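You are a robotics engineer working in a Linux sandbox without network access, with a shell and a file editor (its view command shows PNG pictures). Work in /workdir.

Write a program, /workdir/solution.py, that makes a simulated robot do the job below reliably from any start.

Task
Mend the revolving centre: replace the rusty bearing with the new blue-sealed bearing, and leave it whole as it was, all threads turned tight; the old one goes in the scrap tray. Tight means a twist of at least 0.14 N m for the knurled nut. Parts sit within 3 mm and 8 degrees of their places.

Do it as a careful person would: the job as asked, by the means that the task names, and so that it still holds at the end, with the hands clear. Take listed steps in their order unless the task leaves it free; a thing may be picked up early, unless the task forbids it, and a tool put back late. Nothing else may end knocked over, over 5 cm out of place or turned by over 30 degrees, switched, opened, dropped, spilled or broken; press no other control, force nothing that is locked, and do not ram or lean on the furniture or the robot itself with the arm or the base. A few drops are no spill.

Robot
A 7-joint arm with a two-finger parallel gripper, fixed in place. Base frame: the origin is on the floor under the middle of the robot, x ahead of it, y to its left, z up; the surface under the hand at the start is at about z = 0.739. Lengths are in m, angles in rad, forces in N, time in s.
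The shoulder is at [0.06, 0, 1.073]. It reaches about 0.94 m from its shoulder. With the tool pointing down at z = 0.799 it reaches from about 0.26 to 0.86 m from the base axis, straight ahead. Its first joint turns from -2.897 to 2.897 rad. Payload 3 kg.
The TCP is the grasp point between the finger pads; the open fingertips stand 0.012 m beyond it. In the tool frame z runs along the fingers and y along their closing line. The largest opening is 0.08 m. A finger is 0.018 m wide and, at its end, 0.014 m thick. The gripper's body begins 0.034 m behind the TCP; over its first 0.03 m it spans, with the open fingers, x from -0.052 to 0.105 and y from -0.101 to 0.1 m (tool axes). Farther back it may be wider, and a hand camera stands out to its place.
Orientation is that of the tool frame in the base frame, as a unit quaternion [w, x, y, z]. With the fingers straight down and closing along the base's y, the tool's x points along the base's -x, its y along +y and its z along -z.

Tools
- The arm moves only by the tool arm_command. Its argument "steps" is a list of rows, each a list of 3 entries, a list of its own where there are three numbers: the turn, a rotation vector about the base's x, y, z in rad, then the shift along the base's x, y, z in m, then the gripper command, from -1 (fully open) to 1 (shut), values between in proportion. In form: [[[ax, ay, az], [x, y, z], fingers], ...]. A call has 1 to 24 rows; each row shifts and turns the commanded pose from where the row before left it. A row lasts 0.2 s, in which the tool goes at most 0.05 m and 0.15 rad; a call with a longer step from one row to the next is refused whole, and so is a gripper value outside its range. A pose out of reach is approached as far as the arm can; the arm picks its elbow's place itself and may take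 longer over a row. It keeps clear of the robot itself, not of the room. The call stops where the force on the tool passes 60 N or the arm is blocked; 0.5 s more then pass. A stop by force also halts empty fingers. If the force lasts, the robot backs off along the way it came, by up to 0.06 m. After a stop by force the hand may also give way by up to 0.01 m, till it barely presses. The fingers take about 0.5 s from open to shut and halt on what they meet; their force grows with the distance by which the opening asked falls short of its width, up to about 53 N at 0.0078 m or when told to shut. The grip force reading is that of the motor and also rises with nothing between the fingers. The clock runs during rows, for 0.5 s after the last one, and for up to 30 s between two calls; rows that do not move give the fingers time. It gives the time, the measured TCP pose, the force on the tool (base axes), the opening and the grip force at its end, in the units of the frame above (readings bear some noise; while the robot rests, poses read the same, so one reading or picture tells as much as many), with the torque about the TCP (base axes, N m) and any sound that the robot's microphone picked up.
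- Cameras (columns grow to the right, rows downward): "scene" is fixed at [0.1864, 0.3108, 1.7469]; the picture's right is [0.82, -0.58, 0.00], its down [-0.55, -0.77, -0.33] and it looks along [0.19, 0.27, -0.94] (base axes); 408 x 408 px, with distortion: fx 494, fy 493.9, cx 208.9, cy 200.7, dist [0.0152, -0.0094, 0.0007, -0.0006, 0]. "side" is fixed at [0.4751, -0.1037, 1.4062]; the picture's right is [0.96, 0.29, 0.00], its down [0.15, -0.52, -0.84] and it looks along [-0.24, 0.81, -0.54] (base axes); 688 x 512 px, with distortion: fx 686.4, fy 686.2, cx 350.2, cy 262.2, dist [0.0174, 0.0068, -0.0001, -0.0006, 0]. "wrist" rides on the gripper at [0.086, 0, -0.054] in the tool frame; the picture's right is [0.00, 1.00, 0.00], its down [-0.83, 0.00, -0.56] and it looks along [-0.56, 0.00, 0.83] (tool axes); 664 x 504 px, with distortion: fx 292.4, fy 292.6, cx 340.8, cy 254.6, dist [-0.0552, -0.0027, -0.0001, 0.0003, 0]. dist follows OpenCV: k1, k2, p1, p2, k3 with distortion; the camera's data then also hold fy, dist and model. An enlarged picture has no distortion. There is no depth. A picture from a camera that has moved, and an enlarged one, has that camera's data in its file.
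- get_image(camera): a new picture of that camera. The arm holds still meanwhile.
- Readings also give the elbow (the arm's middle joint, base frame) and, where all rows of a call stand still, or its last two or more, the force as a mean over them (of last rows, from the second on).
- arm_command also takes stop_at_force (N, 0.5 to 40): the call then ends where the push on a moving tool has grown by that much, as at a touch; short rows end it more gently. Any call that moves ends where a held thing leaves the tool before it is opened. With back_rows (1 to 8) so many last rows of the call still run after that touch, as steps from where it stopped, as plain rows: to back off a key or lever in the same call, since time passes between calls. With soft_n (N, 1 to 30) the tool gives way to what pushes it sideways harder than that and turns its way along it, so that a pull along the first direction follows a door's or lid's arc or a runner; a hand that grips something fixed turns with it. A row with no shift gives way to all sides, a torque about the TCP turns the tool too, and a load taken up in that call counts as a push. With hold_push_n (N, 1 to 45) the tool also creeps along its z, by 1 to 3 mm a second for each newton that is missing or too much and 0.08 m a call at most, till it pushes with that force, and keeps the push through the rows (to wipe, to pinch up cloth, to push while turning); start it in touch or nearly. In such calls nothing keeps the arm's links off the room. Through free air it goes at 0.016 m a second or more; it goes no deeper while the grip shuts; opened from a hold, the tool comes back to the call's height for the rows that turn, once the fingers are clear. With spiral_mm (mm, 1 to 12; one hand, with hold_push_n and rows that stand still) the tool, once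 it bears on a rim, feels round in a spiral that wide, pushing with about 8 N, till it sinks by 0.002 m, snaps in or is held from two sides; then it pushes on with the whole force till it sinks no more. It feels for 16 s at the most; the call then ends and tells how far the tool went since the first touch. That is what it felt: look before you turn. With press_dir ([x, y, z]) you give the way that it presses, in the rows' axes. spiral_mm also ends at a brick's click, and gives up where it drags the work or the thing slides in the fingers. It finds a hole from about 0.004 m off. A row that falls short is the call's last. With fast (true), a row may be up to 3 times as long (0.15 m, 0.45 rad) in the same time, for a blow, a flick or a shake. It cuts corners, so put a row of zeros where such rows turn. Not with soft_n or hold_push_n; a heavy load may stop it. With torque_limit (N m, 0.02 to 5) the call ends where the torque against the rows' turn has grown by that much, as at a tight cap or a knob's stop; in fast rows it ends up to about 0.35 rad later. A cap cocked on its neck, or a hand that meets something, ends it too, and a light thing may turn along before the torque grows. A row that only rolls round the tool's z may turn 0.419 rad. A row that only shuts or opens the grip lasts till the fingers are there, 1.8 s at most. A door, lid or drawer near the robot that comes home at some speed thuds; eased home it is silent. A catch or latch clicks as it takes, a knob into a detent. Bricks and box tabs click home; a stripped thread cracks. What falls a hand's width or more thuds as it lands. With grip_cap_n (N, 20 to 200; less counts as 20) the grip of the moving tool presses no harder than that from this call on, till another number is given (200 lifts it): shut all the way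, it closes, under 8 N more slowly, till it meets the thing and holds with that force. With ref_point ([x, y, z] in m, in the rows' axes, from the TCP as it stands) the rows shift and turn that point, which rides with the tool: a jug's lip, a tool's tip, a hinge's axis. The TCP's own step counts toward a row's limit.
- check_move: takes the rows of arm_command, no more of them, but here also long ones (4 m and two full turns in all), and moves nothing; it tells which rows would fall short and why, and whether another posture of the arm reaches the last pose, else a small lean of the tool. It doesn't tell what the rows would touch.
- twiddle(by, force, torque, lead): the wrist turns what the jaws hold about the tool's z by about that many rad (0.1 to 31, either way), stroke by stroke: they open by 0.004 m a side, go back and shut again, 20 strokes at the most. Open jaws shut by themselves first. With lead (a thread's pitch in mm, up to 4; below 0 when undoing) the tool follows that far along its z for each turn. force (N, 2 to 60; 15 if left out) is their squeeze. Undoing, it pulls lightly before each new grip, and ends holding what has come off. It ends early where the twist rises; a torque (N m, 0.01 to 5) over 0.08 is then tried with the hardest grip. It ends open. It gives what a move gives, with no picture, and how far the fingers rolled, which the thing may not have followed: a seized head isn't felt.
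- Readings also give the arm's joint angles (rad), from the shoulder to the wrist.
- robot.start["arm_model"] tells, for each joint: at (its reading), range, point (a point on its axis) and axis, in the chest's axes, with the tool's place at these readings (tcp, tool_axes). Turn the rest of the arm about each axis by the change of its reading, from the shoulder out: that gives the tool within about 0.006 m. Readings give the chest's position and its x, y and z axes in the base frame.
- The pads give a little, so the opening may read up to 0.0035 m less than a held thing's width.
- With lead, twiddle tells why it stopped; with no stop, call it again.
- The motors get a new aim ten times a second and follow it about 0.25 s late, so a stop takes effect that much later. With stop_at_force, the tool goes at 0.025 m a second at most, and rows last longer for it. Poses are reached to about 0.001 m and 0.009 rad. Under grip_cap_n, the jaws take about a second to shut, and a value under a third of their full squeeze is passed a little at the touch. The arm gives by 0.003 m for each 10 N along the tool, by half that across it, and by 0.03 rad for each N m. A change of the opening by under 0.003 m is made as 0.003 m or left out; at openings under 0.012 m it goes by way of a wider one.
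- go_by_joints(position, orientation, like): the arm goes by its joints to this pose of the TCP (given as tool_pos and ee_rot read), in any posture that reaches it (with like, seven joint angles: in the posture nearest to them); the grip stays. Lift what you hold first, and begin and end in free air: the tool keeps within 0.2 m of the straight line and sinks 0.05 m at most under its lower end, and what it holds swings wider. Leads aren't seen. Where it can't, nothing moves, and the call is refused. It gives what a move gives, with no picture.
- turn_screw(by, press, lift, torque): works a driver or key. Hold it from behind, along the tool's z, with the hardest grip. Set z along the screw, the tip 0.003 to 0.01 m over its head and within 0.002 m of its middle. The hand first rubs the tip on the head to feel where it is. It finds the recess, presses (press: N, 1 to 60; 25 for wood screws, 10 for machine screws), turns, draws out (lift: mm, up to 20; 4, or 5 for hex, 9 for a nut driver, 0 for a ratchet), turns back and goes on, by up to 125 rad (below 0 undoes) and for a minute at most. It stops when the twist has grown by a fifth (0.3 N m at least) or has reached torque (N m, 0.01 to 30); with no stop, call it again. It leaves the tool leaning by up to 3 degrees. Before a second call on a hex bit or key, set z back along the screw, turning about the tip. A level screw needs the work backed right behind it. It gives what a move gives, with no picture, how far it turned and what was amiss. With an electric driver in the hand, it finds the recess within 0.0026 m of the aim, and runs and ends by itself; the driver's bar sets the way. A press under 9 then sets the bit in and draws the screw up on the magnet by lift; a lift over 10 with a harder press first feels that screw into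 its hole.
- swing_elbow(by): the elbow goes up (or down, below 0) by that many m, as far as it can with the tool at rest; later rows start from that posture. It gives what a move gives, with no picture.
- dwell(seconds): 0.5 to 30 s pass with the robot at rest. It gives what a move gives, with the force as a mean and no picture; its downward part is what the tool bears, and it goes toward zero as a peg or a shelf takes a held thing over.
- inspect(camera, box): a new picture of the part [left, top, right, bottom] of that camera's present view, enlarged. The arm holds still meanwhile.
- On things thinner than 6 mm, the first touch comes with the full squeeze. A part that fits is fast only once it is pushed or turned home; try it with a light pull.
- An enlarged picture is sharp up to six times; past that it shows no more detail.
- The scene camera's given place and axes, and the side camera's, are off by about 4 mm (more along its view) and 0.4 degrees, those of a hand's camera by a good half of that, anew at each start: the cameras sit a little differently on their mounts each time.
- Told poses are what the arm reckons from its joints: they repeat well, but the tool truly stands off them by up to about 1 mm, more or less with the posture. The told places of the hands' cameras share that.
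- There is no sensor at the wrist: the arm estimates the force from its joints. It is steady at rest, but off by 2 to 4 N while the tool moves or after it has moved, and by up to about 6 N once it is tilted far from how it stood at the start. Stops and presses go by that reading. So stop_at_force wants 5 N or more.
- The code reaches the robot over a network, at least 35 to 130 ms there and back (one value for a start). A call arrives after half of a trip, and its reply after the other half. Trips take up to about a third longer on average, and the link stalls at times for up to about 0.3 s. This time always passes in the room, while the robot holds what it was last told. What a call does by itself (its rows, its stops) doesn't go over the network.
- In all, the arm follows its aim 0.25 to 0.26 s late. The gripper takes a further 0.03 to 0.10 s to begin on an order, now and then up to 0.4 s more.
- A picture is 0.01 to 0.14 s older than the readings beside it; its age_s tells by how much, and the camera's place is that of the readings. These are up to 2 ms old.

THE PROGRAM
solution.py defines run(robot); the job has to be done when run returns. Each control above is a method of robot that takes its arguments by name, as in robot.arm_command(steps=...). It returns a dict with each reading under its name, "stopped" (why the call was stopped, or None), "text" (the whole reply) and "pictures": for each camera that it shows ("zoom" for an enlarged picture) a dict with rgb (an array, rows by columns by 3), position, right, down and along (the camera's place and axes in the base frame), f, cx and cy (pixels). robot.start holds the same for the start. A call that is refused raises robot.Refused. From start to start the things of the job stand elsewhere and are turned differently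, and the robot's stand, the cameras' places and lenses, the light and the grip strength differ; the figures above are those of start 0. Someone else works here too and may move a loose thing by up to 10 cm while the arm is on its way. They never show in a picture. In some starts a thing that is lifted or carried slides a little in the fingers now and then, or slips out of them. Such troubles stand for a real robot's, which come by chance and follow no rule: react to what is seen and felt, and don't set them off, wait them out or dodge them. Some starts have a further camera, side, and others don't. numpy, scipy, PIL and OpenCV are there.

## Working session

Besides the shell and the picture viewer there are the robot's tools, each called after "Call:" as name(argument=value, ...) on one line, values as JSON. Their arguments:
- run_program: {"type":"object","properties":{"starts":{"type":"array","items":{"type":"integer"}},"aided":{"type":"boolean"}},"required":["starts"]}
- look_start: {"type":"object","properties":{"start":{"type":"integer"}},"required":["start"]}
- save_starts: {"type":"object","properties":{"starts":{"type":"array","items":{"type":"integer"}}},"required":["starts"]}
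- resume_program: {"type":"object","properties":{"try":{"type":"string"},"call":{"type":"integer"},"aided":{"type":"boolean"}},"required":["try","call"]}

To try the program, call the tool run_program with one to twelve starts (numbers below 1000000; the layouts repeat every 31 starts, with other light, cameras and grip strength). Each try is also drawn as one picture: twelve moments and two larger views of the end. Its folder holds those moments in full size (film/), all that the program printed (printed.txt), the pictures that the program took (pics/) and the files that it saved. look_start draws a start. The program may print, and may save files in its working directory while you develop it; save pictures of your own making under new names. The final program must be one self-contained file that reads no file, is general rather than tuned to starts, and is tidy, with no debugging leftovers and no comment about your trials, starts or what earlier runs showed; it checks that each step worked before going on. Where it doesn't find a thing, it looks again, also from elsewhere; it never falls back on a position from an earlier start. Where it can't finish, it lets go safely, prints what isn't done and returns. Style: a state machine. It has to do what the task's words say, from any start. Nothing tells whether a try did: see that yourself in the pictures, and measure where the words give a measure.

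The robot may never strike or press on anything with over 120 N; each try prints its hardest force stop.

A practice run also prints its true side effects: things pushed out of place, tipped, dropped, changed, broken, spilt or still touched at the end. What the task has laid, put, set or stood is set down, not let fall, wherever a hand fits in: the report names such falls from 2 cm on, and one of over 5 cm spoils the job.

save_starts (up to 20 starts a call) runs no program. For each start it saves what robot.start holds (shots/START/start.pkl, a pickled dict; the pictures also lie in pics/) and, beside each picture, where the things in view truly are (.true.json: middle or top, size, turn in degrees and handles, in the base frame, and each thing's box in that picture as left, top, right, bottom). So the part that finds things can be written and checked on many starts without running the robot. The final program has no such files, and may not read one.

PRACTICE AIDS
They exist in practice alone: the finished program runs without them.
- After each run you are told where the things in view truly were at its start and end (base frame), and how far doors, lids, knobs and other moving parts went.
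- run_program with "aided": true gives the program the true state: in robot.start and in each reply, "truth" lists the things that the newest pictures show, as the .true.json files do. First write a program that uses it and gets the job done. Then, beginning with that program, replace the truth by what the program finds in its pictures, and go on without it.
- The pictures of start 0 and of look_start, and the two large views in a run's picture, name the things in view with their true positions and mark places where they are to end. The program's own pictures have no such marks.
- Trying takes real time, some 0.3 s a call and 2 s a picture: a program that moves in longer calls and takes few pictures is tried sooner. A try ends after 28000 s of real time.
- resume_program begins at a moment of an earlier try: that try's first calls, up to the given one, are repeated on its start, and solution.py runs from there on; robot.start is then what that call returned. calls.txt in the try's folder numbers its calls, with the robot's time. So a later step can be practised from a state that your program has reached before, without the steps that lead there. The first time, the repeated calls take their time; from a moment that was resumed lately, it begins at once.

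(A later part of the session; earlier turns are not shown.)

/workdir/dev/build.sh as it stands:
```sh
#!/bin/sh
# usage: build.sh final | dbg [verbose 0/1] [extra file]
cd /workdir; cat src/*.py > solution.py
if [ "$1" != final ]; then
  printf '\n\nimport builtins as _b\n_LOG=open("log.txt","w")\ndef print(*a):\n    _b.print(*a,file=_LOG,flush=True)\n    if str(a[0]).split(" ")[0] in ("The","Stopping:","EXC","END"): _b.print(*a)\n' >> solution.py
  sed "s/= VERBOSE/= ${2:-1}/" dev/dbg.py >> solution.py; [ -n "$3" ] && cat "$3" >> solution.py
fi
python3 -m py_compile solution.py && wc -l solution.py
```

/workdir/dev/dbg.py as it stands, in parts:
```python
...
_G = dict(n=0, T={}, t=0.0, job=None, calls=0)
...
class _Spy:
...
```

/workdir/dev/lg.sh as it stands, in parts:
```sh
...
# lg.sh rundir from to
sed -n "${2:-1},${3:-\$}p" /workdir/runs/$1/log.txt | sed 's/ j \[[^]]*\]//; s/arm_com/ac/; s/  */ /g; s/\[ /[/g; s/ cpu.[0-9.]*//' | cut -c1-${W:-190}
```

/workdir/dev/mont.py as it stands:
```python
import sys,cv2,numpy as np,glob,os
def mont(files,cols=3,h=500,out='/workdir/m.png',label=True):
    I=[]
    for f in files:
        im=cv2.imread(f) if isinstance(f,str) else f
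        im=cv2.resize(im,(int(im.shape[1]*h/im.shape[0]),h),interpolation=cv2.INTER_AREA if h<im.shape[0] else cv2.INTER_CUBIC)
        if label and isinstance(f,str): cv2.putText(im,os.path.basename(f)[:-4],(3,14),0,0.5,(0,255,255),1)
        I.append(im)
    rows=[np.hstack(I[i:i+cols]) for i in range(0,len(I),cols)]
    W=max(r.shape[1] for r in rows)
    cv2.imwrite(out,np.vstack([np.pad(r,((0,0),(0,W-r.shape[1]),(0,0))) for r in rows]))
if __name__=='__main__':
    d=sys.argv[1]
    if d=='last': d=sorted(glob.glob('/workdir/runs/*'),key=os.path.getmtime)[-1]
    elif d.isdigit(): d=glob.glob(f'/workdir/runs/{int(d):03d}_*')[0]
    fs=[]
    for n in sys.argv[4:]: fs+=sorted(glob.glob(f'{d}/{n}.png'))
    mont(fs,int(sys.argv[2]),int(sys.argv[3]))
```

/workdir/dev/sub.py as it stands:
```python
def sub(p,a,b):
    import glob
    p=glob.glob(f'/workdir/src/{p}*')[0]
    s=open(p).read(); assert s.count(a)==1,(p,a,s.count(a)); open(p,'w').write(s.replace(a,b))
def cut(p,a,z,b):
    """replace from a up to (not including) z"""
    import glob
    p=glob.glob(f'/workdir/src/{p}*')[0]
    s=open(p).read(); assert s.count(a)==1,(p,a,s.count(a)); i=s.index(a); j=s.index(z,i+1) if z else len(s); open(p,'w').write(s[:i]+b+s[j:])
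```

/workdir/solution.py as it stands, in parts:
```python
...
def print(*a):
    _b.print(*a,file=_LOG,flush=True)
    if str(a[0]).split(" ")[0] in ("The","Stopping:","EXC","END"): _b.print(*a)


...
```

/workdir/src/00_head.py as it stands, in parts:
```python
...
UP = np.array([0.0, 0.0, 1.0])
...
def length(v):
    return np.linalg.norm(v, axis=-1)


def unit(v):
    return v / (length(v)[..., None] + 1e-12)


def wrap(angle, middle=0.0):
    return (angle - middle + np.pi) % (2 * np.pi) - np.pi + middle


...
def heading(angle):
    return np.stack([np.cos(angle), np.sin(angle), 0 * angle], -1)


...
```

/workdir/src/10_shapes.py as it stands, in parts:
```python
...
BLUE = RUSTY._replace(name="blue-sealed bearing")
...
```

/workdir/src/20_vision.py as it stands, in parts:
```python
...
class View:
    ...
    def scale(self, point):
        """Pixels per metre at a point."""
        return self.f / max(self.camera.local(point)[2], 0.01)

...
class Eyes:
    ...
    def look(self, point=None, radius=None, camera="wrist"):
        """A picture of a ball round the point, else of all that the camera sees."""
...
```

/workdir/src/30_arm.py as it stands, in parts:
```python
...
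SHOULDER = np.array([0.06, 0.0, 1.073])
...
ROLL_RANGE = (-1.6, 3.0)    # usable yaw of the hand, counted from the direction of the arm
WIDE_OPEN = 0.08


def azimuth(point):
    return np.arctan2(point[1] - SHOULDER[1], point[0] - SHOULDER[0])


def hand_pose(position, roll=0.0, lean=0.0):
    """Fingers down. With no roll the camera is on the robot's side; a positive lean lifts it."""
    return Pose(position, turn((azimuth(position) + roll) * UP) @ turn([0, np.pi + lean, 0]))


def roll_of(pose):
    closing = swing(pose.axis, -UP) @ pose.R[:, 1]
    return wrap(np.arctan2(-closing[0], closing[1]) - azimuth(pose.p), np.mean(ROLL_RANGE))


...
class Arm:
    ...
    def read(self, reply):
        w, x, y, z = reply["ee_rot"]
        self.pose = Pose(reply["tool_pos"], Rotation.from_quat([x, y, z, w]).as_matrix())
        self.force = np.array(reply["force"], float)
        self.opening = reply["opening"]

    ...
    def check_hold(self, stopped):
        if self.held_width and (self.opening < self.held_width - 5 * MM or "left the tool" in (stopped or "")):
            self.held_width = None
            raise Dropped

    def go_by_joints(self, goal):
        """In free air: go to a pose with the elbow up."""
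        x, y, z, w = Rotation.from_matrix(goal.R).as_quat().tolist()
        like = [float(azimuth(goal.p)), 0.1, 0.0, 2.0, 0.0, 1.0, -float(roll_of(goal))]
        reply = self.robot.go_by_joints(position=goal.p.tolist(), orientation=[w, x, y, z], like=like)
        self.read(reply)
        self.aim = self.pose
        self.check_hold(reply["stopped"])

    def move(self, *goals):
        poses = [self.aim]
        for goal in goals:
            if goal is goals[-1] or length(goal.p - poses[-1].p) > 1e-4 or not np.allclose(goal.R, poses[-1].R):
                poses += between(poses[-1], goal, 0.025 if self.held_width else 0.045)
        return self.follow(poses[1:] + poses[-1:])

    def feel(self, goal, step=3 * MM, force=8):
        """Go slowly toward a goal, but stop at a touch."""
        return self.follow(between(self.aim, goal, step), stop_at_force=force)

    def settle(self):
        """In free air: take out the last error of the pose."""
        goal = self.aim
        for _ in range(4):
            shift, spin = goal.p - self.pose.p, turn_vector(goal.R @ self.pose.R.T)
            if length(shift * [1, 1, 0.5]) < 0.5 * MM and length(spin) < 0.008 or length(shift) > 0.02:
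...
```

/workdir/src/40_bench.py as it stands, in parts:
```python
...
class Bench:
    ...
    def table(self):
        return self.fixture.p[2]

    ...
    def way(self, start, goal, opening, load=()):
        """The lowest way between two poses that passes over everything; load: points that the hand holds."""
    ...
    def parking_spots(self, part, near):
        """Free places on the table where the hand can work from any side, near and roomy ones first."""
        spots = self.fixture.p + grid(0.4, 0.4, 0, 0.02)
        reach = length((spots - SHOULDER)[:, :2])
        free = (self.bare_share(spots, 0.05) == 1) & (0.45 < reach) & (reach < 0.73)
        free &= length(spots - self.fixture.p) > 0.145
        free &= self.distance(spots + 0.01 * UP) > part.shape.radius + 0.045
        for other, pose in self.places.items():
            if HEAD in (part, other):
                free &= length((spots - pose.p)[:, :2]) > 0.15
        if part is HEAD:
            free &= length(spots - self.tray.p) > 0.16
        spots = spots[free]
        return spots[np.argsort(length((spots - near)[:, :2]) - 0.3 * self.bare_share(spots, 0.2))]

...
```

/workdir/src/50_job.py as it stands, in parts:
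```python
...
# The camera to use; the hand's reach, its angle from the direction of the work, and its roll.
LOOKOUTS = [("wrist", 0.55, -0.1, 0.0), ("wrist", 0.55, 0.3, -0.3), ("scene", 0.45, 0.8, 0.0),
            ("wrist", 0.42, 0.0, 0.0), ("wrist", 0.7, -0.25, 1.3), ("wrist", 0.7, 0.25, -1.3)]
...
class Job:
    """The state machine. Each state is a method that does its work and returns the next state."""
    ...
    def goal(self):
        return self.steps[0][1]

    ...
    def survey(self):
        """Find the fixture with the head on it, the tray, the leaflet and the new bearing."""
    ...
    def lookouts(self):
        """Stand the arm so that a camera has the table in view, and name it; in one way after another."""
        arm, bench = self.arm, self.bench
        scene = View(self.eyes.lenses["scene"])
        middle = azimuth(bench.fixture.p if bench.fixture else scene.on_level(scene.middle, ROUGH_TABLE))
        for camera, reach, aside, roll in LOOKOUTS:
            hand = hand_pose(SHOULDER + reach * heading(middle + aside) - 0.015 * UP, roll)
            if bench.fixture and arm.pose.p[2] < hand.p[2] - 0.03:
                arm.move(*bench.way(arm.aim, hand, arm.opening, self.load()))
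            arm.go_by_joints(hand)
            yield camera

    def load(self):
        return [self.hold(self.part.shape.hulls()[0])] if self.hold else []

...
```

```bash
cd /workdir && python3 - <<'EOF'
import pickle,numpy as np
np.set_printoptions(precision=2,suppress=True,linewidth=200)
S=np.array([.06,0,0])
def pol(p):
    p=np.array(p)-S; return np.array([np.hypot(*p[:2]),np.arctan2(p[1],p[0]),p[2]])
import json,glob
for s in range(40):
    d=pickle.load(open(f'shots/{s}/start.pkl','rb'))
    P=d['pictures']
    t=[x for f in glob.glob(f'shots/{s}/pics/*scene.true.json') for x in (lambda j: j if isinstance(j,list) else j.get('things',j))(json.load(open(f)))]
    h=[x for x in t if x['name']=='centre head']
    print(s,'tcp',pol(d['tool_pos']),'head',pol(h[0]['centre'])[:2] if h else None,'scene',pol(P['scene']['position']),'side',pol(P['side']['position']) if 'side' in P else '')
EOF
```

```text
0 tcp [0.49 1.73 1.09] head [0.71 1.08] scene [0.34 1.18 1.75] side [ 0.43 -0.24  1.41]
1 tcp [0.51 1.47 1.08] head [0.73 0.91] scene [0.39 0.64 1.75] side [ 0.47 -0.91  1.78]
2 tcp [0.32 0.18 1.17] head [0.72 0.94] scene [0.32 0.41 1.79] side [1.07 2.12 1.63]
3 tcp [0.4  0.09 1.09] head [ 0.67 -0.56] scene [0.43 0.15 2.13] side [ 0.51 -2.87  1.7 ]
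4 tcp [0.38 0.33 1.14] head [0.78 1.09] scene [0.62 1.25 1.86] side [1.04 1.83 1.42]
5 tcp [0.47 0.45 1.07] head [0.79 1.35] scene [0.43 1.53 1.84] side [0.9  2.22 1.43]
6 tcp [0.37 0.71 1.14] head [0.75 1.15] scene [0.32 1.16 1.77] side [0.86 1.9  1.57]
7 tcp [0.45 1.04 1.15] head [0.7  0.69] scene [0.29 0.92 1.74] side [ 0.55 -1.37  1.54]
8 tcp [0.46 1.34 1.15] head [0.73 1.18] scene [0.32 1.65 2.1 ] side [0.78 1.88 1.63]
9 tcp [0.5  1.36 1.14] head [0.72 1.  ] scene [0.37 0.68 1.72] side [0.78 1.65 1.52]
10 tcp [0.35 0.28 1.13] head [0.77 1.03] scene [0.38 0.94 1.81] side [1.08 2.01 1.71]
11 tcp [0.36 1.26 1.11] head [0.71 1.04] scene [0.4  1.26 1.82] side [ 0.52 -0.73  1.86]
12 tcp [0.37 1.4  1.1 ] head [0.79 1.33] scene [0.39 1.24 1.78] side [0.87 1.93 1.57]
13 tcp [0.41 2.15 1.12] head [0.71 1.58] scene [0.33 1.95 1.77] side [0.74 0.39 1.51]
14 tcp [0.35 0.25 1.12] head [0.68 0.94] scene [0.36 0.78 1.79] side [ 0.65 -0.71  1.8 ]
15 tcp [0.42 0.71 1.09] head [0.76 1.21] scene [0.48 1.28 1.76] side [0.9  1.91 1.44]
16 tcp [ 0.44 -0.69  1.09] head [0.69 0.26] scene [0.51 0.02 1.77] side [0.8  0.9  1.42]
17 tcp [0.43 1.8  1.1 ] head [0.78 1.51] scene [0.38 1.18 1.76] side [ 0.64 -0.01  1.81]
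18 tcp [ 0.37 -0.08  1.07] head [0.74 0.72] scene [0.26 0.68 1.77] side [0.86 1.32 1.56]
19 tcp [0.52 0.96 1.06] head [0.77 1.41] scene [0.5  1.35 1.75] side [1.08 2.45 1.53]
20 tcp [0.5  1.83 1.13] head [0.8  1.24] scene [0.35 1.24 1.81] side [ 0.44 -0.7   1.86]
21 tcp [0.35 0.4  1.07] head [0.79 1.26] scene [0.32 1.36 1.79] side [0.99 2.27 1.77]
22 tcp [0.36 0.32 1.14] head [0.72 0.75] scene [0.42 0.8  1.72] side [0.93 1.77 1.67]
23 tcp [0.53 1.06 1.1 ] head [0.75 1.34] scene [0.48 1.51 1.73] side [0.81 2.35 1.85]
24 tcp [0.48 0.49 1.16] head [0.71 1.02] scene [0.35 0.97 1.71] side [0.91 2.1  1.63]
25 tcp [0.35 0.25 1.09] head [0.7  1.23] scene [0.24 1.   1.78] side [0.88 2.45 1.74]
26 tcp [0.52 1.51 1.14] head [0.8  1.45] scene [0.52 1.29 1.71] side [0.77 2.14 1.43]
27 tcp [0.37 0.16 1.11] head [0.75 0.81] scene [0.37 0.96 1.74] side [ 0.93 -0.01  1.56]
28 tcp [0.37 1.27 1.08] head [0.71 0.76] scene [0.21 0.47 1.75] side [1.09 1.35 1.42]
29 tcp [0.47 1.19 1.07] head [0.75 0.59] scene [0.51 0.68 1.84] side [ 0.32 -1.05  1.53]
30 tcp [0.46 1.77 1.12] head [0.77 1.13] scene [0.45 0.94 1.77] side [0.86 2.09 1.44]
31 tcp [0.4  0.78 1.13] head [0.71 1.08] scene [0.31 1.26 1.75] side [1.02 2.33 1.61]
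32 tcp [0.45 1.57 1.08] head [0.73 0.91] scene [0.28 0.63 1.75] side [0.7  1.66 1.63]
33 tcp [0.44 0.86 1.09] head [0.72 0.94] scene [0.5  0.95 1.79] side [0.8  1.95 1.87]
34 tcp [ 0.36 -0.67  1.12] head [ 0.67 -0.56] scene [ 0.54 -0.29  1.81] side [1.05 0.16 1.41]
35 tcp [0.44 1.02 1.13] head [0.78 1.09] scene [0.51 1.68 2.1 ] side [1.16 1.93 1.76]
36 tcp [0.51 1.34 1.17] head [0.79 1.35] scene [0.49 1.55 1.78] side [1.01 0.8  1.63]
37 tcp [0.36 0.59 1.14] head [0.75 1.15] scene [0.43 1.04 1.82] side [ 0.55 -0.25  1.47]
38 tcp [0.33 0.27 1.17] head [0.7  0.69] scene [0.38 1.12 1.8 ] side [1.11 1.55 1.85]
39 tcp [0.53 1.04 1.09] head [0.73 1.18] scene [0.44 1.26 1.78] side [0.88 2.35 2.28]
```

```bash
cd /workdir && python3 - <<'EOF'
import cv2,glob,numpy as np
ims=[]
for s,c in [(13,'wrist'),(0,'wrist'),(20,'wrist'),(17,'wrist'),(26,'wrist'),(12,'wrist'),(11,'wrist'),(28,'wrist'),(2,'wrist')]:
    f=glob.glob(f'shots/{s}/pics/*{c}.png')[0]; im=cv2.resize(cv2.imread(f),(560,425)); im=(np.sqrt(im/255.)*255).astype(np.uint8); cv2.putText(im,str(s),(10,30),0,1,(0,255,255),2); ims.append(im)
cv2.imwrite('m.png',np.vstack([np.hstack(ims[i:i+3]) for i in (0,3,6)]))
EOF
```

```text
(no output)
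```

View /workdir/m.png

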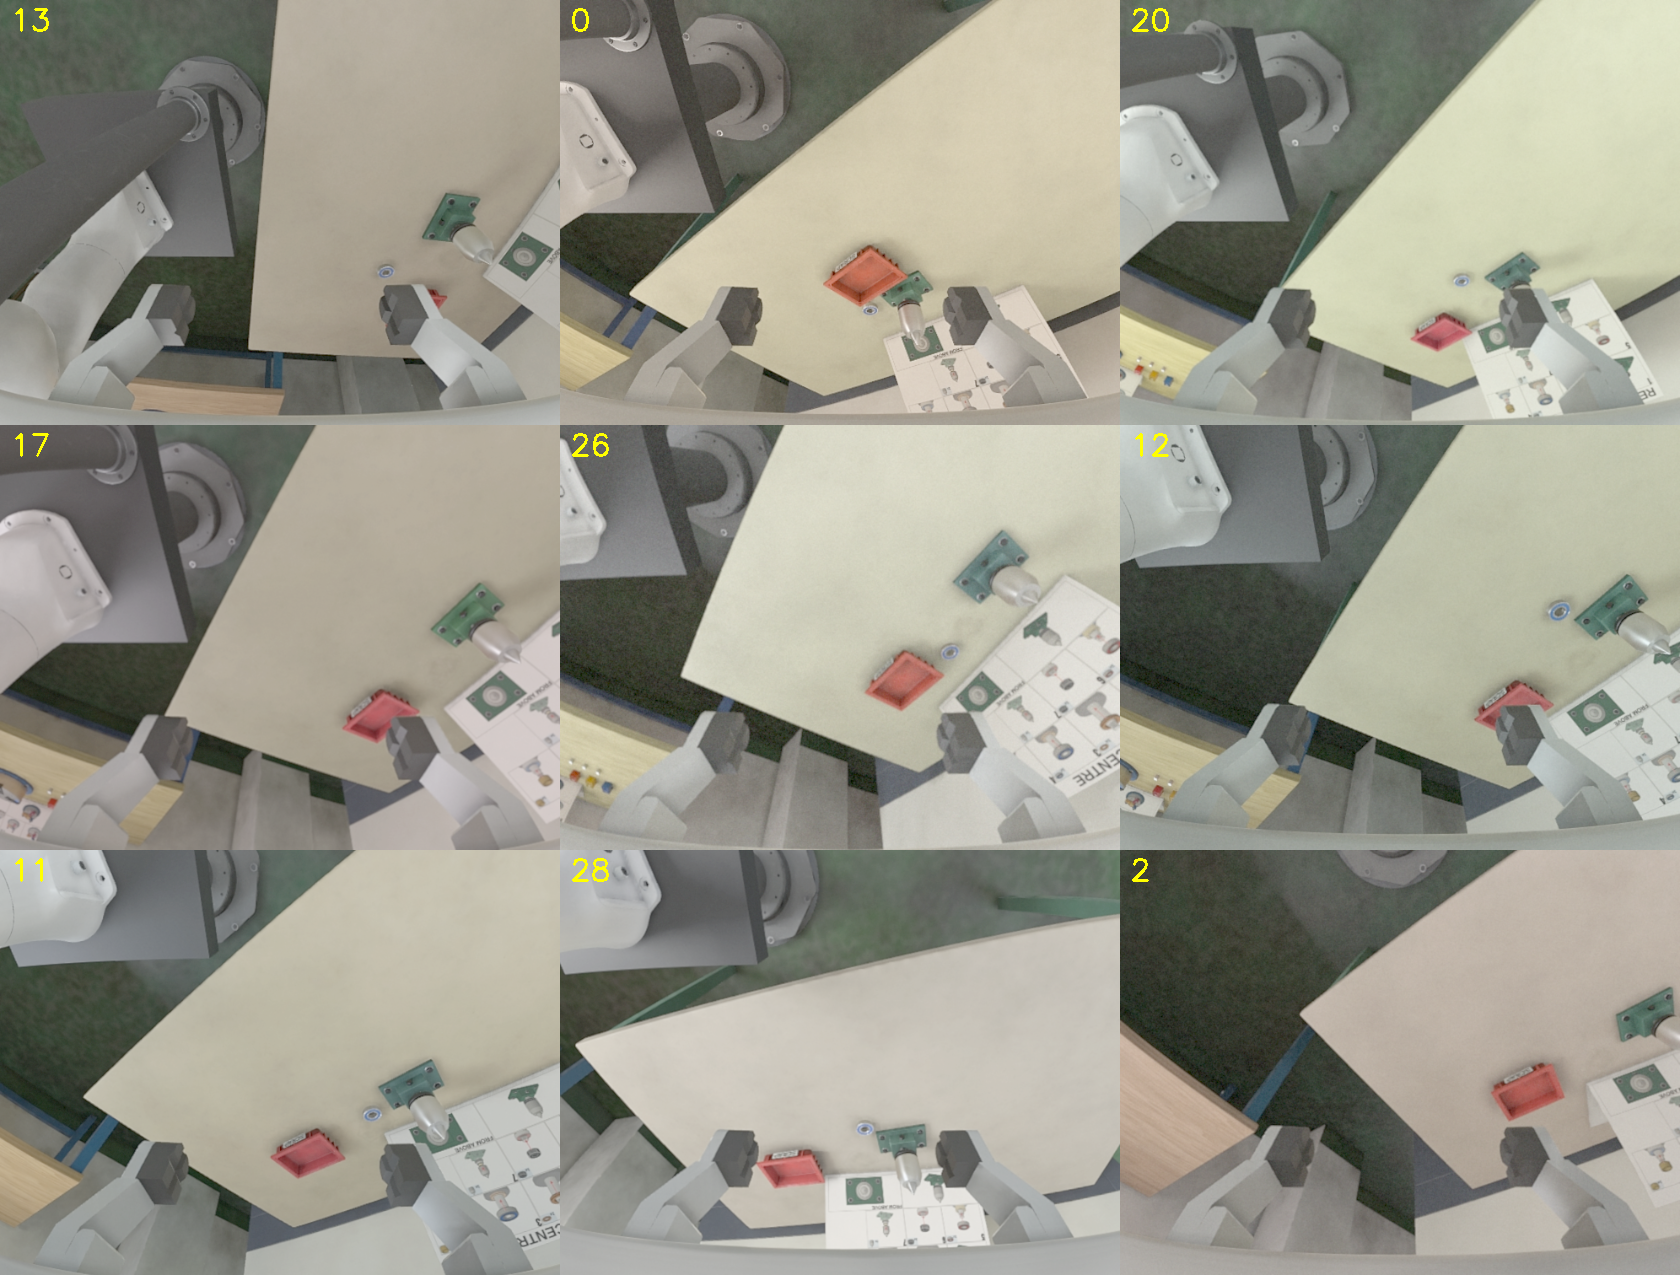

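```bash
cd /workdir && python3 - <<'EOF'
import cv2,glob,numpy as np,pickle
np.set_printoptions(precision=3,suppress=True)
def ray(s,uv):
    P=pickle.load(open(f'shots/{s}/start.pkl','rb'))['pictures']['wrist']
    h,w=P['rgb'].shape[:2]
    uv=np.array(uv,float)*[w/560,h/425]
    K=np.array([[P['f'],0,P['cx']],[0,P.get('fy',P['f']),P['cy']],[0,0,1]])
    n=cv2.undistortPoints(uv[None,None],K,np.array(P.get('dist',[0]*5),float))[0,0]
    d=np.array(P['right'])*n[0]+np.array(P['down'])*n[1]+np.array(P['along'])
    return np.array(P['position']),d/np.linalg.norm(d)
for s,uv in [(13,(183,113)),(0,(66,22)),(20,(90,53)),(17,(113,27))]:
    o,d=ray(s,uv); print(s,o,o+d*(0.75-o[2])/d[2])
for uv in [(0,190),(0,300),(80,140),(100,215)]:
    o,d=ray(13,uv); print(uv,d,np.arctan2(d[1],d[0]))
EOF
```

```text
13 [-0.253  0.345  1.179] [-0.166  0.171  0.75 ]
0 [-0.105  0.485  1.148] [-0.154  0.183  0.75 ]
20 [-0.155  0.48   1.187] [-0.164  0.172  0.75 ]
17 [-0.123  0.422  1.158] [-0.16   0.179  0.75 ]
(0, 190) [ 0.287 -0.79  -0.542] -1.2228139331020857
(0, 300) [ 0.521 -0.775 -0.358] -0.9782545036338481
(80, 140) [ 0.217 -0.645 -0.733] -1.2457153993765069
(100, 215) [ 0.443 -0.619 -0.649] -0.9496110856868967
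```

```bash
cd /workdir && cat > /tmp/x1.py <<'EOF'

def run(robot):
    j = _G['job'] = Job(_Spy(robot)); arm=j.arm
    def gj(goal,like=True):
        x, y, z, w = Rotation.from_matrix(goal.R).as_quat().tolist()
        kw=dict(like=[float(azimuth(goal.p)), 0.1, 0.0, 2.0, 0.0, 1.0, -float(roll_of(goal))]) if like else {}
        try:
            r=j.robot.go_by_joints(position=goal.p.tolist(), orientation=[w, x, y, z], **kw); arm.read(r); arm.aim=arm.pose
            print('The ok',np.round(r['joint angles'],2).tolist(),r['elbow'],r['t'],r['stopped']); return True
        except robot.Refused as e:
            print('The refused',e); return False
    for a,roll,lean in [(1.2,0,0),(1.2,2.4,-0.9),(0.3,2.6,-0.9)]:
        gj(hand_pose(SHOULDER + 0.5 * heading(a) + 0.1 * UP, roll,lean))
        v=j.eyes.look(); cv2.imwrite(f'a{v.n}.jpg',v.rgb[:,:,::-1])
    gj(hand_pose(SHOULDER + 0.45 * heading(1.2) - 0.015 * UP, 0))
    for a in np.arange(1.8,2.8,0.1):
        print('The',a); gj(hand_pose(SHOULDER + 0.45 * heading(a) - 0.015 * UP, 0))
EOF
dev/build.sh dbg 1 /tmp/x1.py
```

```text
1471 solution.py
```

Call:
run_program(starts=[44], aided=true)

```text
start 44: the program ran to its end; ended at 17 s after 17 calls; force stops 0; side effects: none; picture: runs/026_start44/film.png
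truly, at the start (base frame, m): blue-sealed bearing middle [0.215, 0.596, 0.742], turned 13.0 degrees; centre head middle [0.054, 0.706, 0.843], turned -8.0 degrees; scrap top [0.357, 0.706, 0.742], turned -8.0 degrees
truly, at the end (base frame, m): blue-sealed bearing middle [0.215, 0.596, 0.742], turned 13.0 degrees; centre head middle [0.054, 0.706, 0.843], turned -8.0 degrees; scrap top [0.357, 0.706, 0.742], turned -8.0 degrees
The ok [1.13, -0.19, 0.06, 2.02, 0.01, 1.32, -0.01] [0.0641, 0.0201, 1.3991] 2.1 None
[ WARN:0@1.793] global loadsave.cpp:1063 imwrite_ Unsupported depth image for selected encoder is fallbacked to CV_8U.
The ok [0.17, 0.48, 1.05, 1.5, 0.25, 2.03, -2.26] [0.2269, 0.101, 1.335] 6.0 None
The ok [-0.62, 0.58, 1.05, 1.37, 0.11, 2.16, -2.34] [0.27, -0.062, 1.315] 9.0 None
The ok [1.08, -0.28, 0.12, 2.41, 0.04, 1.01, -0.03] [0.0481, -0.002, 1.399] 13.7 None
The 1.8
The ok [1.75, -0.28, 0.05, 2.41, 0.02, 1.01, -0.02] [0.0569, -0.0079, 1.399] 15.6 None
The 1.9000000000000001
The ok [1.84, -0.28, 0.06, 2.41, 0.02, 1.01, -0.02] [0.0581, -0.0089, 1.3991] 16.6 None
The 2.0
The refused it found no way there; nothing moved
The 2.1000000000000005
The refused it found no way there; nothing moved
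The 2.2
The refused it found no way there; nothing moved
The 2.3000000000000007
The refused it found no way there; nothing moved
The 2.4000000000000004
The refused it found no way there; nothing moved
The 2.500000000000001
The refused it found no way there; nothing moved
The 2.6000000000000005
The refused it found no way there; nothing moved
The 2.700000000000001
The refused it found no way there; nothing moved
```

```bash
cd /workdir && python3 - <<'EOF'
import cv2,glob,numpy as np
ims=[(np.sqrt(cv2.imread(f)/255.)*255).astype(np.uint8) for f in sorted(glob.glob('runs/026_start44/a*.jpg'))[1:]]
cv2.imwrite('m.png',np.hstack(ims))
EOF
```

```text
(no output)
```

View /workdir/m.png

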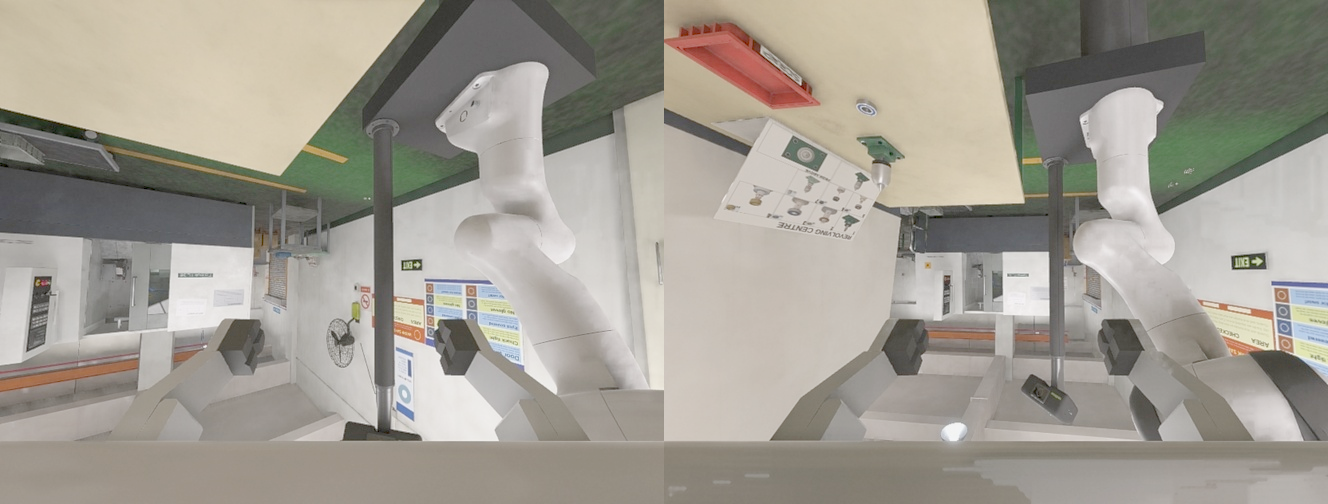

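```bash
cd /workdir && cat > /tmp/t.py <<'EOF'
import sys; sys.path.insert(0,'/workdir/dev')
from lib import *
np.set_printoptions(precision=3,suppress=True)
a,b=load('026_start44',2),load('026_start44',3)
def tri(u,v):
    A=np.zeros((3,3));B=np.zeros(3)
    for w,p in ((a,u),(b,v)):
        d=unit(w.camera.R@np.r_[(np.array(p)-w.middle)/w.f,1]); M=np.eye(3)-np.outer(d,d); A+=M;B+=M@w.camera.p
    return np.linalg.solve(A,B)
print(tri((382,127),(390,161)),tri((384,388),(393,357)),tri((384,432),(392,393)), 18/a.scale(tri((382,127),(390,161))))
EOF
python3 /tmp/t.py
```

```text
[-0.161  0.173  0.739] [-0.163  0.172  1.425] [-0.161  0.174  1.535] 0.04926658615155858
```

```bash
cd /workdir
cat > /tmp/ed.py <<'EOF'
import sys; sys.path.insert(0,'/workdir/dev')
from sub import *
sub('30','''WIDE_OPEN = 0.08
''','''MAST = (1.85, 3.0)          # directions of the arm between which the robot's camera mast is in its way
WIDE_OPEN = 0.08
''')
cut('30','    def go_by_joints(self','    def move(self','''    def go_by_joints(self, goal):
        """In free air: go to a pose with the elbow up. Tells whether there was a way."""
        x, y, z, w = Rotation.from_matrix(goal.R).as_quat().tolist()
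        like = [float(azimuth(goal.p)), 0.1, 0.0, 2.0, 0.0, 1.0, -float(roll_of(goal))]
        try:
            reply = self.robot.go_by_joints(position=goal.p.tolist(), orientation=[w, x, y, z], like=like)
        except self.robot.Refused:
            return False
        self.read(reply)
        self.aim = self.pose
        self.check_hold(reply["stopped"])
        return True

    def swing_to(self, goal):
        """Go to a pose high over the table. From behind the mast, the hand passes close to the shoulder."""
        if self.go_by_joints(goal):
            return
        if wrap(azimuth(self.pose.p), 1.0) > MAST[0]:
            for reach, angle in ((0.4, MAST[1]), (0.15, MAST[1]), (0.15, azimuth(goal.p))):
                self.go_by_joints(hand_pose(SHOULDER + reach * heading(angle) + 0.18 * UP))
        if not self.go_by_joints(goal):
            self.move(goal)
            self.go_by_joints(goal)

''')
sub('50','arm.go_by_joints(hand)','arm.swing_to(hand)')
sub('50','heading(middle + aside)','heading(min(middle + aside, MAST[0]))')
sub('50','("scene", 0.45, 0.8, 0.0)','("scene", 0.38, -0.9, 0.0)')
sub('40','''        free &= length(spots - self.fixture.p) > 0.145
''','''        free &= (length(spots - self.fixture.p) > 0.145) & (azimuth(spots.T) < MAST[0] - 0.15)
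''')
EOF
python3 /tmp/ed.py; cat > /tmp/x1.py <<'EOF'

def run(robot):
    j = _G['job'] = Job(_Spy(robot)); arm=j.arm
    print('The start',azimuth(arm.pose.p))
    j.survey()
    print('The',j.bench.fixture.p*1e3,j.bench.tray.p*1e3,j.bench.leaflet is not None,BLUE in j.bench.places, len(j.bench.bare_table))
    for c in j.lookouts(): j.eyes.look(camera=c)
EOF
dev/build.sh dbg 1 /tmp/x1.py
```

```text
1477 solution.py
```

Call:
save_starts(starts=[75,106,137,168,199,230,48,79,110,141,172,57,88,119,150,181,50,81,112,143])

```text
shots/75: start.pkl, pics/000_scene.true.json, pics/000_wrist.true.json, pics/000_side.true.json
shots/106: start.pkl, pics/000_scene.true.json, pics/000_wrist.true.json, pics/000_side.true.json
shots/137: start.pkl, pics/000_scene.true.json, pics/000_wrist.true.json, pics/000_side.true.json
shots/168: start.pkl, pics/000_scene.true.json, pics/000_wrist.true.json, pics/000_side.true.json
shots/199: start.pkl, pics/000_scene.true.json, pics/000_wrist.true.json, pics/000_side.true.json
shots/230: start.pkl, pics/000_scene.true.json, pics/000_wrist.true.json, pics/000_side.true.json
shots/48: start.pkl, pics/000_scene.true.json, pics/000_wrist.true.json, pics/000_side.true.json
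shots/79: start.pkl, pics/000_scene.true.json, pics/000_wrist.true.json, pics/000_side.true.json
shots/110: start.pkl, pics/000_scene.true.json, pics/000_wrist.true.json, pics/000_side.true.json
shots/141: start.pkl, pics/000_scene.true.json, pics/000_wrist.true.json, pics/000_side.true.json
shots/172: start.pkl, pics/000_scene.true.json, pics/000_wrist.true.json, pics/000_side.true.json
shots/57: start.pkl, pics/000_scene.true.json, pics/000_wrist.true.json, pics/000_side.true.json
shots/88: start.pkl, pics/000_scene.true.json, pics/000_wrist.true.json, pics/000_side.true.json
shots/119: start.pkl, pics/000_scene.true.json, pics/000_wrist.true.json, pics/000_side.true.json
shots/150: start.pkl, pics/000_scene.true.json, pics/000_wrist.true.json, pics/000_side.true.json
shots/181: start.pkl, pics/000_scene.true.json, pics/000_wrist.true.json, pics/000_side.true.json
shots/50: start.pkl, pics/000_scene.true.json, pics/000_wrist.true.json, pics/000_side.true.json
shots/81: start.pkl, pics/000_scene.true.json, pics/000_wrist.true.json, pics/000_side.true.json
shots/112: start.pkl, pics/000_scene.true.json, pics/000_wrist.true.json, pics/000_side.true.json
shots/143: start.pkl, pics/000_scene.true.json, pics/000_wrist.true.json, pics/000_side.true.json
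```

```bash
cd /workdir && python3 - <<'EOF'
import pickle,numpy as np
np.set_printoptions(precision=2,suppress=True,linewidth=200)
S=np.array([.06,0,0])
def pol(p):
    p=np.array(p)-S; return np.array([np.hypot(*p[:2]),np.arctan2(p[1],p[0]),p[2]])
for s in [75, 106, 137, 168, 199, 230, 48, 79, 110, 141, 172, 57, 88, 119, 150, 181, 50, 81, 112, 143]:
    d=pickle.load(open(f'shots/{s}/start.pkl','rb'))
    print(s,s%31,'tcp',pol(d['tool_pos']),np.array(d['joint angles']))
EOF
```

```text
75 13 tcp [0.44 2.16 1.14] [ 1.1  -0.62  0.87  2.25  0.48  1.35  1.75]
106 13 tcp [0.51 1.99 1.08] [ 1.44 -0.15  0.53  2.2   0.08  1.07  1.92]
137 13 tcp [0.44 0.87 1.11] [ 0.86 -0.34  0.01  2.33  0.    1.16  0.86]
168 13 tcp [0.46 0.85 1.11] [ 0.83 -0.3   0.02  2.31  0.01  1.14  0.84]
199 13 tcp [0.4  1.9  1.07] [ 1.59 -0.47  0.28  2.52  0.14  1.07  1.78]
230 13 tcp [0.51 1.73 1.13] [ 0.59 -0.33  1.03  2.08  0.29  1.25  1.5 ]
48 17 tcp [0.51 0.79 1.09] [ 0.79 -0.12  0.01  2.18  0.    1.09  0.79]
79 17 tcp [0.51 2.04 1.13] [ 2.01 -0.15  0.04  2.1   0.01  1.2   2.04]
110 17 tcp [0.47 0.86 1.1 ] [ 0.83 -0.25  0.03  2.26  0.01  1.13  0.85]
141 17 tcp [0.43 0.88 1.1 ] [ 0.99 -0.39 -0.1   2.41 -0.04  1.12  0.91]
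172 17 tcp [0.44 2.19 1.08] [ 0.96 -0.73  1.06  2.36  0.66  1.27  1.66]
57 26 tcp [0.44 0.68 1.09] [ 0.66 -0.35  0.02  2.39  0.01  1.1   0.68]
88 26 tcp [0.44 0.96 1.16] [ 0.93 -0.38  0.03  2.25  0.01  1.28  0.95]
119 26 tcp [0.45 0.99 1.11] [ 1.07 -0.33 -0.07  2.31 -0.03  1.16  1.01]
150 26 tcp [0.39 1.38 1.13] [ 1.36 -0.54  0.01  2.44  0.01  1.23  1.37]
181 26 tcp [0.5  1.46 1.14] [ 1.29 -0.18  0.16  2.1   0.03  1.22  1.44]
50 19 tcp [0.44 2.13 1.17] [ 1.11 -0.61  0.81  2.19  0.43  1.41  1.76]
81 19 tcp [0.43 0.69 1.14] [ 0.66 -0.39  0.02  2.3   0.01  1.24  0.68]
112 19 tcp [0.44 1.29 1.11] [ 1.27 -0.36  0.01  2.35  0.01  1.16  1.28]
143 19 tcp [0.48 1.35 1.15] [ 1.35 -0.25  0.    2.14  0.    1.25  1.35]
```

Call:
run_program(starts=[13,75,106,199,79,172,50,230], aided=true)

```text
start 13: the program ran to its end; ended at 38 s after 29 calls; force stops 0; side effects: none; picture: runs/028_start13/film.png
truly, at the start (base frame, m): blue-sealed bearing middle [0.215, 0.596, 0.742], turned 13.0 degrees; centre head middle [0.054, 0.706, 0.843], turned -8.0 degrees; scrap top [0.357, 0.706, 0.742], turned -8.0 degrees
truly, at the end (base frame, m): blue-sealed bearing middle [0.215, 0.596, 0.742], turned 13.0 degrees; centre head middle [0.054, 0.706, 0.843], turned -8.0 degrees; scrap top [0.357, 0.706, 0.742], turned -8.0 degrees; centre leaflet middle [0.044, 0.989, 0.869], turned -5.0 degrees
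The start 2.152956933951179
The [ 54.2 707.2 735.8] [357.3 710.1 735.8] True True 2

start 75: the program ran to its end; ended at 38 s after 27 calls; force stops 0; side effects: none; picture: runs/028_start75/film.png
truly, at the start (base frame, m): blue-sealed bearing middle [0.215, 0.596, 0.742], turned 13.0 degrees; centre head middle [0.054, 0.706, 0.843], turned -8.0 degrees; scrap top [0.357, 0.706, 0.742], turned -8.0 degrees
truly, at the end (base frame, m): blue-sealed bearing middle [0.215, 0.596, 0.742], turned 13.0 degrees; centre head middle [0.054, 0.706, 0.843], turned -8.0 degrees; scrap top [0.357, 0.706, 0.742], turned -8.0 degrees; centre leaflet middle [0.043, 0.989, 0.869], turned -5.0 degrees
The start 2.159931147747704
The [ 53.1 707.8 737.8] [355.3 711.2 737.8] True True 2

start 106: the program ran to its end; ended at 29 s after 24 calls; force stops 0; side effects: none; picture: runs/028_start106/film.png
truly, at the start (base frame, m): blue-sealed bearing middle [0.215, 0.596, 0.742], turned 13.0 degrees; centre head middle [0.054, 0.706, 0.843], turned -8.0 degrees; scrap top [0.357, 0.706, 0.742], turned -8.0 degrees
truly, at the end (base frame, m): blue-sealed bearing middle [0.215, 0.596, 0.742], turned 13.0 degrees; centre head middle [0.054, 0.706, 0.843], turned -8.0 degrees; scrap top [0.357, 0.706, 0.742], turned -8.0 degrees; centre leaflet middle [0.044, 0.989, 0.869], turned -5.0 degrees
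The start 1.986877616533622
The [ 54.7 706.6 735.7] [357.9 712.3 735.7] True True 2

start 199: the program ran to its end; ended at 29 s after 24 calls; force stops 0; side effects: none; picture: runs/028_start199/film.png
truly, at the start (base frame, m): blue-sealed bearing middle [0.215, 0.596, 0.742], turned 13.0 degrees; centre head middle [0.054, 0.706, 0.843], turned -8.0 degrees; scrap top [0.357, 0.706, 0.742], turned -8.0 degrees
truly, at the end (base frame, m): blue-sealed bearing middle [0.215, 0.596, 0.742], turned 13.0 degrees; centre head middle [0.054, 0.706, 0.843], turned -8.0 degrees; scrap top [0.357, 0.706, 0.742], turned -8.0 degrees; centre leaflet middle [0.044, 0.989, 0.869], turned -5.0 degrees
The start 1.8978228382223583
The [ 53.5 707.2 736.8] [356.1 712.  736.8] True True 2

start 79: the program ran to its end; ended at 29 s after 23 calls; force stops 0; side effects: none; picture: runs/028_start79/film.png
truly, at the start (base frame, m): blue-sealed bearing middle [0.139, 0.841, 0.739], turned -137.0 degrees; centre head middle [0.107, 0.774, 0.84], turned -32.0 degrees; scrap top [0.383, 0.65, 0.739], turned -32.0 degrees
truly, at the end (base frame, m): blue-sealed bearing middle [0.139, 0.841, 0.739], turned -137.0 degrees; centre head middle [0.107, 0.774, 0.84], turned -32.0 degrees; scrap top [0.383, 0.65, 0.739], turned -32.0 degrees
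The start 2.043837040272641
The [107.1 774.6 733.2] [385.  652.8 733.2] True True 2

start 172: the program ran to its end; ended at 42 s after 30 calls; force stops 0; side effects: none; picture: runs/028_start172/film.png
truly, at the start (base frame, m): blue-sealed bearing middle [0.139, 0.841, 0.739], turned -137.0 degrees; centre head middle [0.107, 0.774, 0.84], turned -32.0 degrees; scrap top [0.383, 0.65, 0.739], turned -32.0 degrees
truly, at the end (base frame, m): blue-sealed bearing middle [0.139, 0.841, 0.739], turned -137.0 degrees; centre head middle [0.107, 0.774, 0.84], turned -32.0 degrees; scrap top [0.383, 0.65, 0.739], turned -32.0 degrees
The start 2.191098377958494
The [106.7 774.3 732.1] [385.2 654.6 732.1] True True 2

start 50: the program ran to its end; ended at 37 s after 27 calls; force stops 0; side effects: none; picture: runs/028_start50/film.png
truly, at the start (base frame, m): blue-sealed bearing middle [0.244, 0.684, 0.745], turned 8.0 degrees; centre head middle [0.18, 0.756, 0.846], turned -34.0 degrees; scrap top [0.376, 0.638, 0.745], turned 102.0 degrees
truly, at the end (base frame, m): blue-sealed bearing middle [0.244, 0.684, 0.745], turned 8.0 degrees; centre head middle [0.18, 0.756, 0.846], turned -34.0 degrees; scrap top [0.376, 0.638, 0.745], turned 102.0 degrees
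The start 2.133808867719135
The [180.3 755.1 739.1] [376.9 635.6 739.1] True True 2

start 230: the program ran to its end; ended at 31 s after 26 calls; force stops 0; side effects: none; picture: runs/028_start230/film.png
truly, at the start (base frame, m): blue-sealed bearing middle [0.215, 0.596, 0.742], turned 13.0 degrees; centre head middle [0.054, 0.706, 0.843], turned -8.0 degrees; scrap top [0.357, 0.706, 0.742], turned -8.0 degrees
truly, at the end (base frame, m): blue-sealed bearing middle [0.215, 0.596, 0.742], turned 13.0 degrees; centre head middle [0.054, 0.706, 0.843], turned -8.0 degrees; scrap top [0.357, 0.706, 0.742], turned -8.0 degrees; centre leaflet middle [0.044, 0.989, 0.869], turned -5.0 degrees
The start 1.7281238263053373
The [ 55.1 707.4 735.4] [357.4 708.  735.4] True True 2
```

```bash
cd /workdir && for s in 13 172 79; do echo $s; grep '^     \.' runs/028_start$s/log.txt | sed 's/  */ /g; s/lag \[[^]]*\]//' | cut -c1-260 | head -12; done; grep -h 'calibrate\|fit v.* find_fixture' runs/028*/log.txt | awk '{print $3,$4}' | sort | tr '\n' ';'
```

```text
13
 . 1 arm_com 1 t1.0 [-167.3 345. 1123.5]  F [ 0.1 -0.2 -0.1] Tz -0.04 o50.0 g0 j [ 1.1 -0.8 0.9 2.4 0.6 1.4 1.6] 
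 . 2 go_by_j 0 t4.5 [-336.5 56.4 1252.9]  F [ 0.4 0.7 -0.3] Tz -0.21 o50.0 g0 j [ 2.4 -0.5 0.4 2.1 0.2 1.6 -0.2] 
 . 3 go_by_j 0 t6.4 [ -88.6 20.8 1253. ]  F [-0.1 0.6 1.4] Tz -0.12 o50.0 g0 j [ 2.5 -1.3 0.2 2.5 0.2 2. -0.4] 
 . 4 go_by_j 0 t9.1 [ 97.6 145.6 1252.7]  F [ 0.2 1. -1.1] Tz 0.13 o50.0 g0 j [ 1.3 -1.2 0. 2.5 0. 1.9 -0. ] 
 . 5 go_by_j 0 t11.8 [ 197.3 532.6 1057.5]  F [ 0. 0.6 -0.4] Tz 0.01 o50.0 g0 j [ 1.2 0. 0.1 2.1 -0. 1. 0. ] 
 . 7 arm_com 1 t13.1 [ 197.2 532.4 1058. ]  F [0. 1.1 0. ] Tz -0.17 o80.0 g0 j [ 1.2 0. 0.1 2.1 -0. 1. 0. ] 
 . 8 go_by_j 0 t13.8 [ 197.2 532.4 1058. ]  F [ 0. 1.1 -0.1] Tz -0.17 o80.0 g0 j [ 1.2 0. 0.1 2.1 -0. 1. 0. ] 
 . 15 go_by_j 0 t22.0 [ -75.3 -163.3 322.3]  F [1. 0.4 0.2] Tz -0.11 o80.0 g0 j [ 1.4 0. 0.3 2.1 -0. 1. 0.3] 
 . 17 go_by_j 0 t24.2 [ 56.2 -159.3 322.1]  F [-0.3 -1.1 0.7] Tz -0.11 o80.0 g0 j [ 1.3 0. 0.2 2.1 -0. 1. 0. ] 
 . 19 go_by_j 0 t26.1 [-146.8 -178.6 322.4]  F [2.3 0. 1.3] Tz -0.19 o80.0 g0 j [ 1.4 0. 0.4 2.1 -0. 1. 0.3] 
 . 21 go_by_j 0 t28.1 [ 300.5 -468.9 322.9]  F [0.1 0. 0.7] Tz -0.19 o80.0 g0 j [ 0.7 -0.5 0. 2.6 0. 1. -0. ] 
 . 23 go_by_j 0 t30.8 [ 3.1 -287.8 322. ]  F [0.5 0.7 0.5] Tz 0.01 o80.0 g0 j [ 1.3 -0.4 0.3 2.5 0.1 1. -0.1] 
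172
 . 1 arm_com 1 t0.8 [-197.1 359.9 1075.2]  F [0.1 0.1 0.1] Tz 0.00 o50.0 g0 j [ 1. -0.7 1.1 2.4 0.7 1.3 1.7] 
 . 2 go_by_j 0 t4.4 [-335.8 56.9 1252.5]  F [-1.8 0.6 0.6] Tz -0.09 o50.0 g0 j [ 2.4 -0.5 0.4 2.1 0.2 1.6 -0.2] 
 . 3 go_by_j 0 t6.4 [ -88.3 21.1 1252.8]  F [-0.9 -1.3 -0.2] Tz -0.09 o50.0 g0 j [ 2.5 -1.3 0.2 2.5 0.2 2. -0.4] 
 . 4 go_by_j 0 t9.3 [ 111.1 141.1 1253. ]  F [-2.6 -1. 0.7] Tz -0.13 o50.0 g0 j [ 1.2 -1.2 0. 2.5 0. 1.9 -0. ] 
 . 5 go_by_j 0 t12.1 [ 244.9 518.3 1057.8]  F [ 0. -2.8 0.3] Tz -0.06 o50.0 g0 j [ 1.2 0. 0.1 2.1 -0. 1. 0. ] 
 . 7 arm_com 1 t13.4 [ 244.9 518.2 1058. ]  F [-0.1 -2.8 0. ] Tz -0.06 o79.9 g0 j [ 1.2 0. 0.1 2.1 -0. 1. 0. ] 
 . 8 go_by_j 0 t14.2 [ 244.9 518.2 1058. ]  F [ 0.1 -2.6 0.2] Tz -0.06 o79.9 g0 j [ 1.2 0. 0.1 2.1 -0. 1. 0. ] 
 . 11 go_by_j 0 t17.3 [ 29.7 549.1 1058.2]  F [ 0.2 -2.8 1.1] Tz -0.01 o79.9 g0 j [ 1.3 0. 0.3 2.1 -0. 1. 0.3] 
 . 15 go_by_j 0 t21.8 [ 298.9 -616.3 326.2]  F [0. 0. 1.6] Tz -0.07 o79.9 g0 j [ 0.4 -0.5 0. 2.6 0. 1. 0. ] 
 . 18 go_by_j 0 t26.6 [ 41.4 -231.4 325.7]  F [ 1.2 -0.5 1.2] Tz -0.08 o79.9 g0 j [ 1.3 0. 0.1 2.1 -0. 1. -0. ] 
 . 20 go_by_j 0 t28.8 [-176.5 -240.1 325.9]  F [ 1. -0.8 0.4] Tz 0.09 o79.9 g0 j [ 1.5 0. 0.3 2.1 -0. 1. 0.3] 
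 . 22 go_by_j 0 t32.1 [ 264.3 -555.8 325.8]  F [-1.8 -1.7 -0.2] Tz -0.08 o79.9 g0 j [ 0.5 -0.5 0.1 2.6 0.1 1. -0. ] 
79
 . 1 arm_com 1 t1.0 [-172.1 453.5 1127.3]  F [0. 0. 0.] Tz 0.00 o50.0 g0 j [ 2. -0.2 0. 2.1 0. 1.2 2. ] 
 . 2 go_by_j 0 t4.5 [ 209.2 529.7 1057.7]  F [-1.3 0.7 1.7] Tz -0.19 o50.0 g0 j [ 1.6 0. -0.3 2.1 0. 1. -0. ] 
 . 4 arm_com 1 t5.9 [ 208.9 529.7 1058. ]  F [-1.3 0.6 1.5] Tz -0.17 o79.9 g0 j [ 1.6 0. -0.3 2.1 0. 1. -0. ] 
 . 5 go_by_j 0 t7.2 [ 208.9 529.7 1057.9]  F [-1.3 0.5 1.6] Tz -0.18 o79.9 g0 j [ 1.6 0. -0.3 2.1 0. 1. -0. ] 
 . 10 go_by_j 0 t12.9 [-114.9 -229.3 324.6]  F [ 0.4 -0.7 -0.3] Tz -0.19 o79.9 g0 j [ 1.7 0. -0. 2.1 -0. 1. 0.3] 
 . 12 go_by_j 0 t15.1 [ 41.1 -231.5 324.7]  F [-0.1 0.3 -1.3] Tz -0.12 o79.9 g0 j [ 1.5 0. -0.1 2.1 0. 1. -0. ] 
 . 14 go_by_j 0 t16.8 [-177.9 -240.2 324.6]  F [-0.5 -1. 0.1] Tz -0.17 o79.9 g0 j [ 1.7 0. 0.1 2.1 -0. 1. 0.3] 
 . 16 go_by_j 0 t19.7 [ 264.5 -557.4 324.8]  F [ 0. 0.2 -0.1] Tz -0.12 o79.9 g0 j [ 0.5 -0.5 0.1 2.6 0.1 1. -0.1] 
 . 18 go_by_j 0 t22.0 [ -22. -355.4 324.9]  F [ 1.8 -0.9 -0.7] Tz -0.07 o79.9 g0 j [ 1.3 -0.4 0.2 2.5 0.1 1. -0. ] 
 . 20 go_by_j 0 t24.7 [ 166.9 -108.6 325.5]  F [-0.6 -0.7 1.1] Tz -0.14 o79.9 g0 j [ 1.2 0.5 0. 1.4 -0. 1.2 -1.3] 
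 . 22 go_by_j 0 t29.1 [-179.4 -87. 325.4]  F [ 1.2 -1. 0.2] Tz -0.07 o79.9 g0 j [ 1.8 0.5 -0.1 1.4 0. 1.2 1.3] 
calibrate 0.81;calibrate 0.81;calibrate 0.84;calibrate 0.85;calibrate 0.85;calibrate 0.86;calibrate 0.87;calibrate 0.88;find_fixture 0.00;find_fixture 0.46;find_fixture 0.79;find_fixture 0.81;find_fixture 0.83;find_fixture 0.84;find_fixture 0.84;find_fixture 0.86;find_fixture 0.86;find_fixture 0.87;
```

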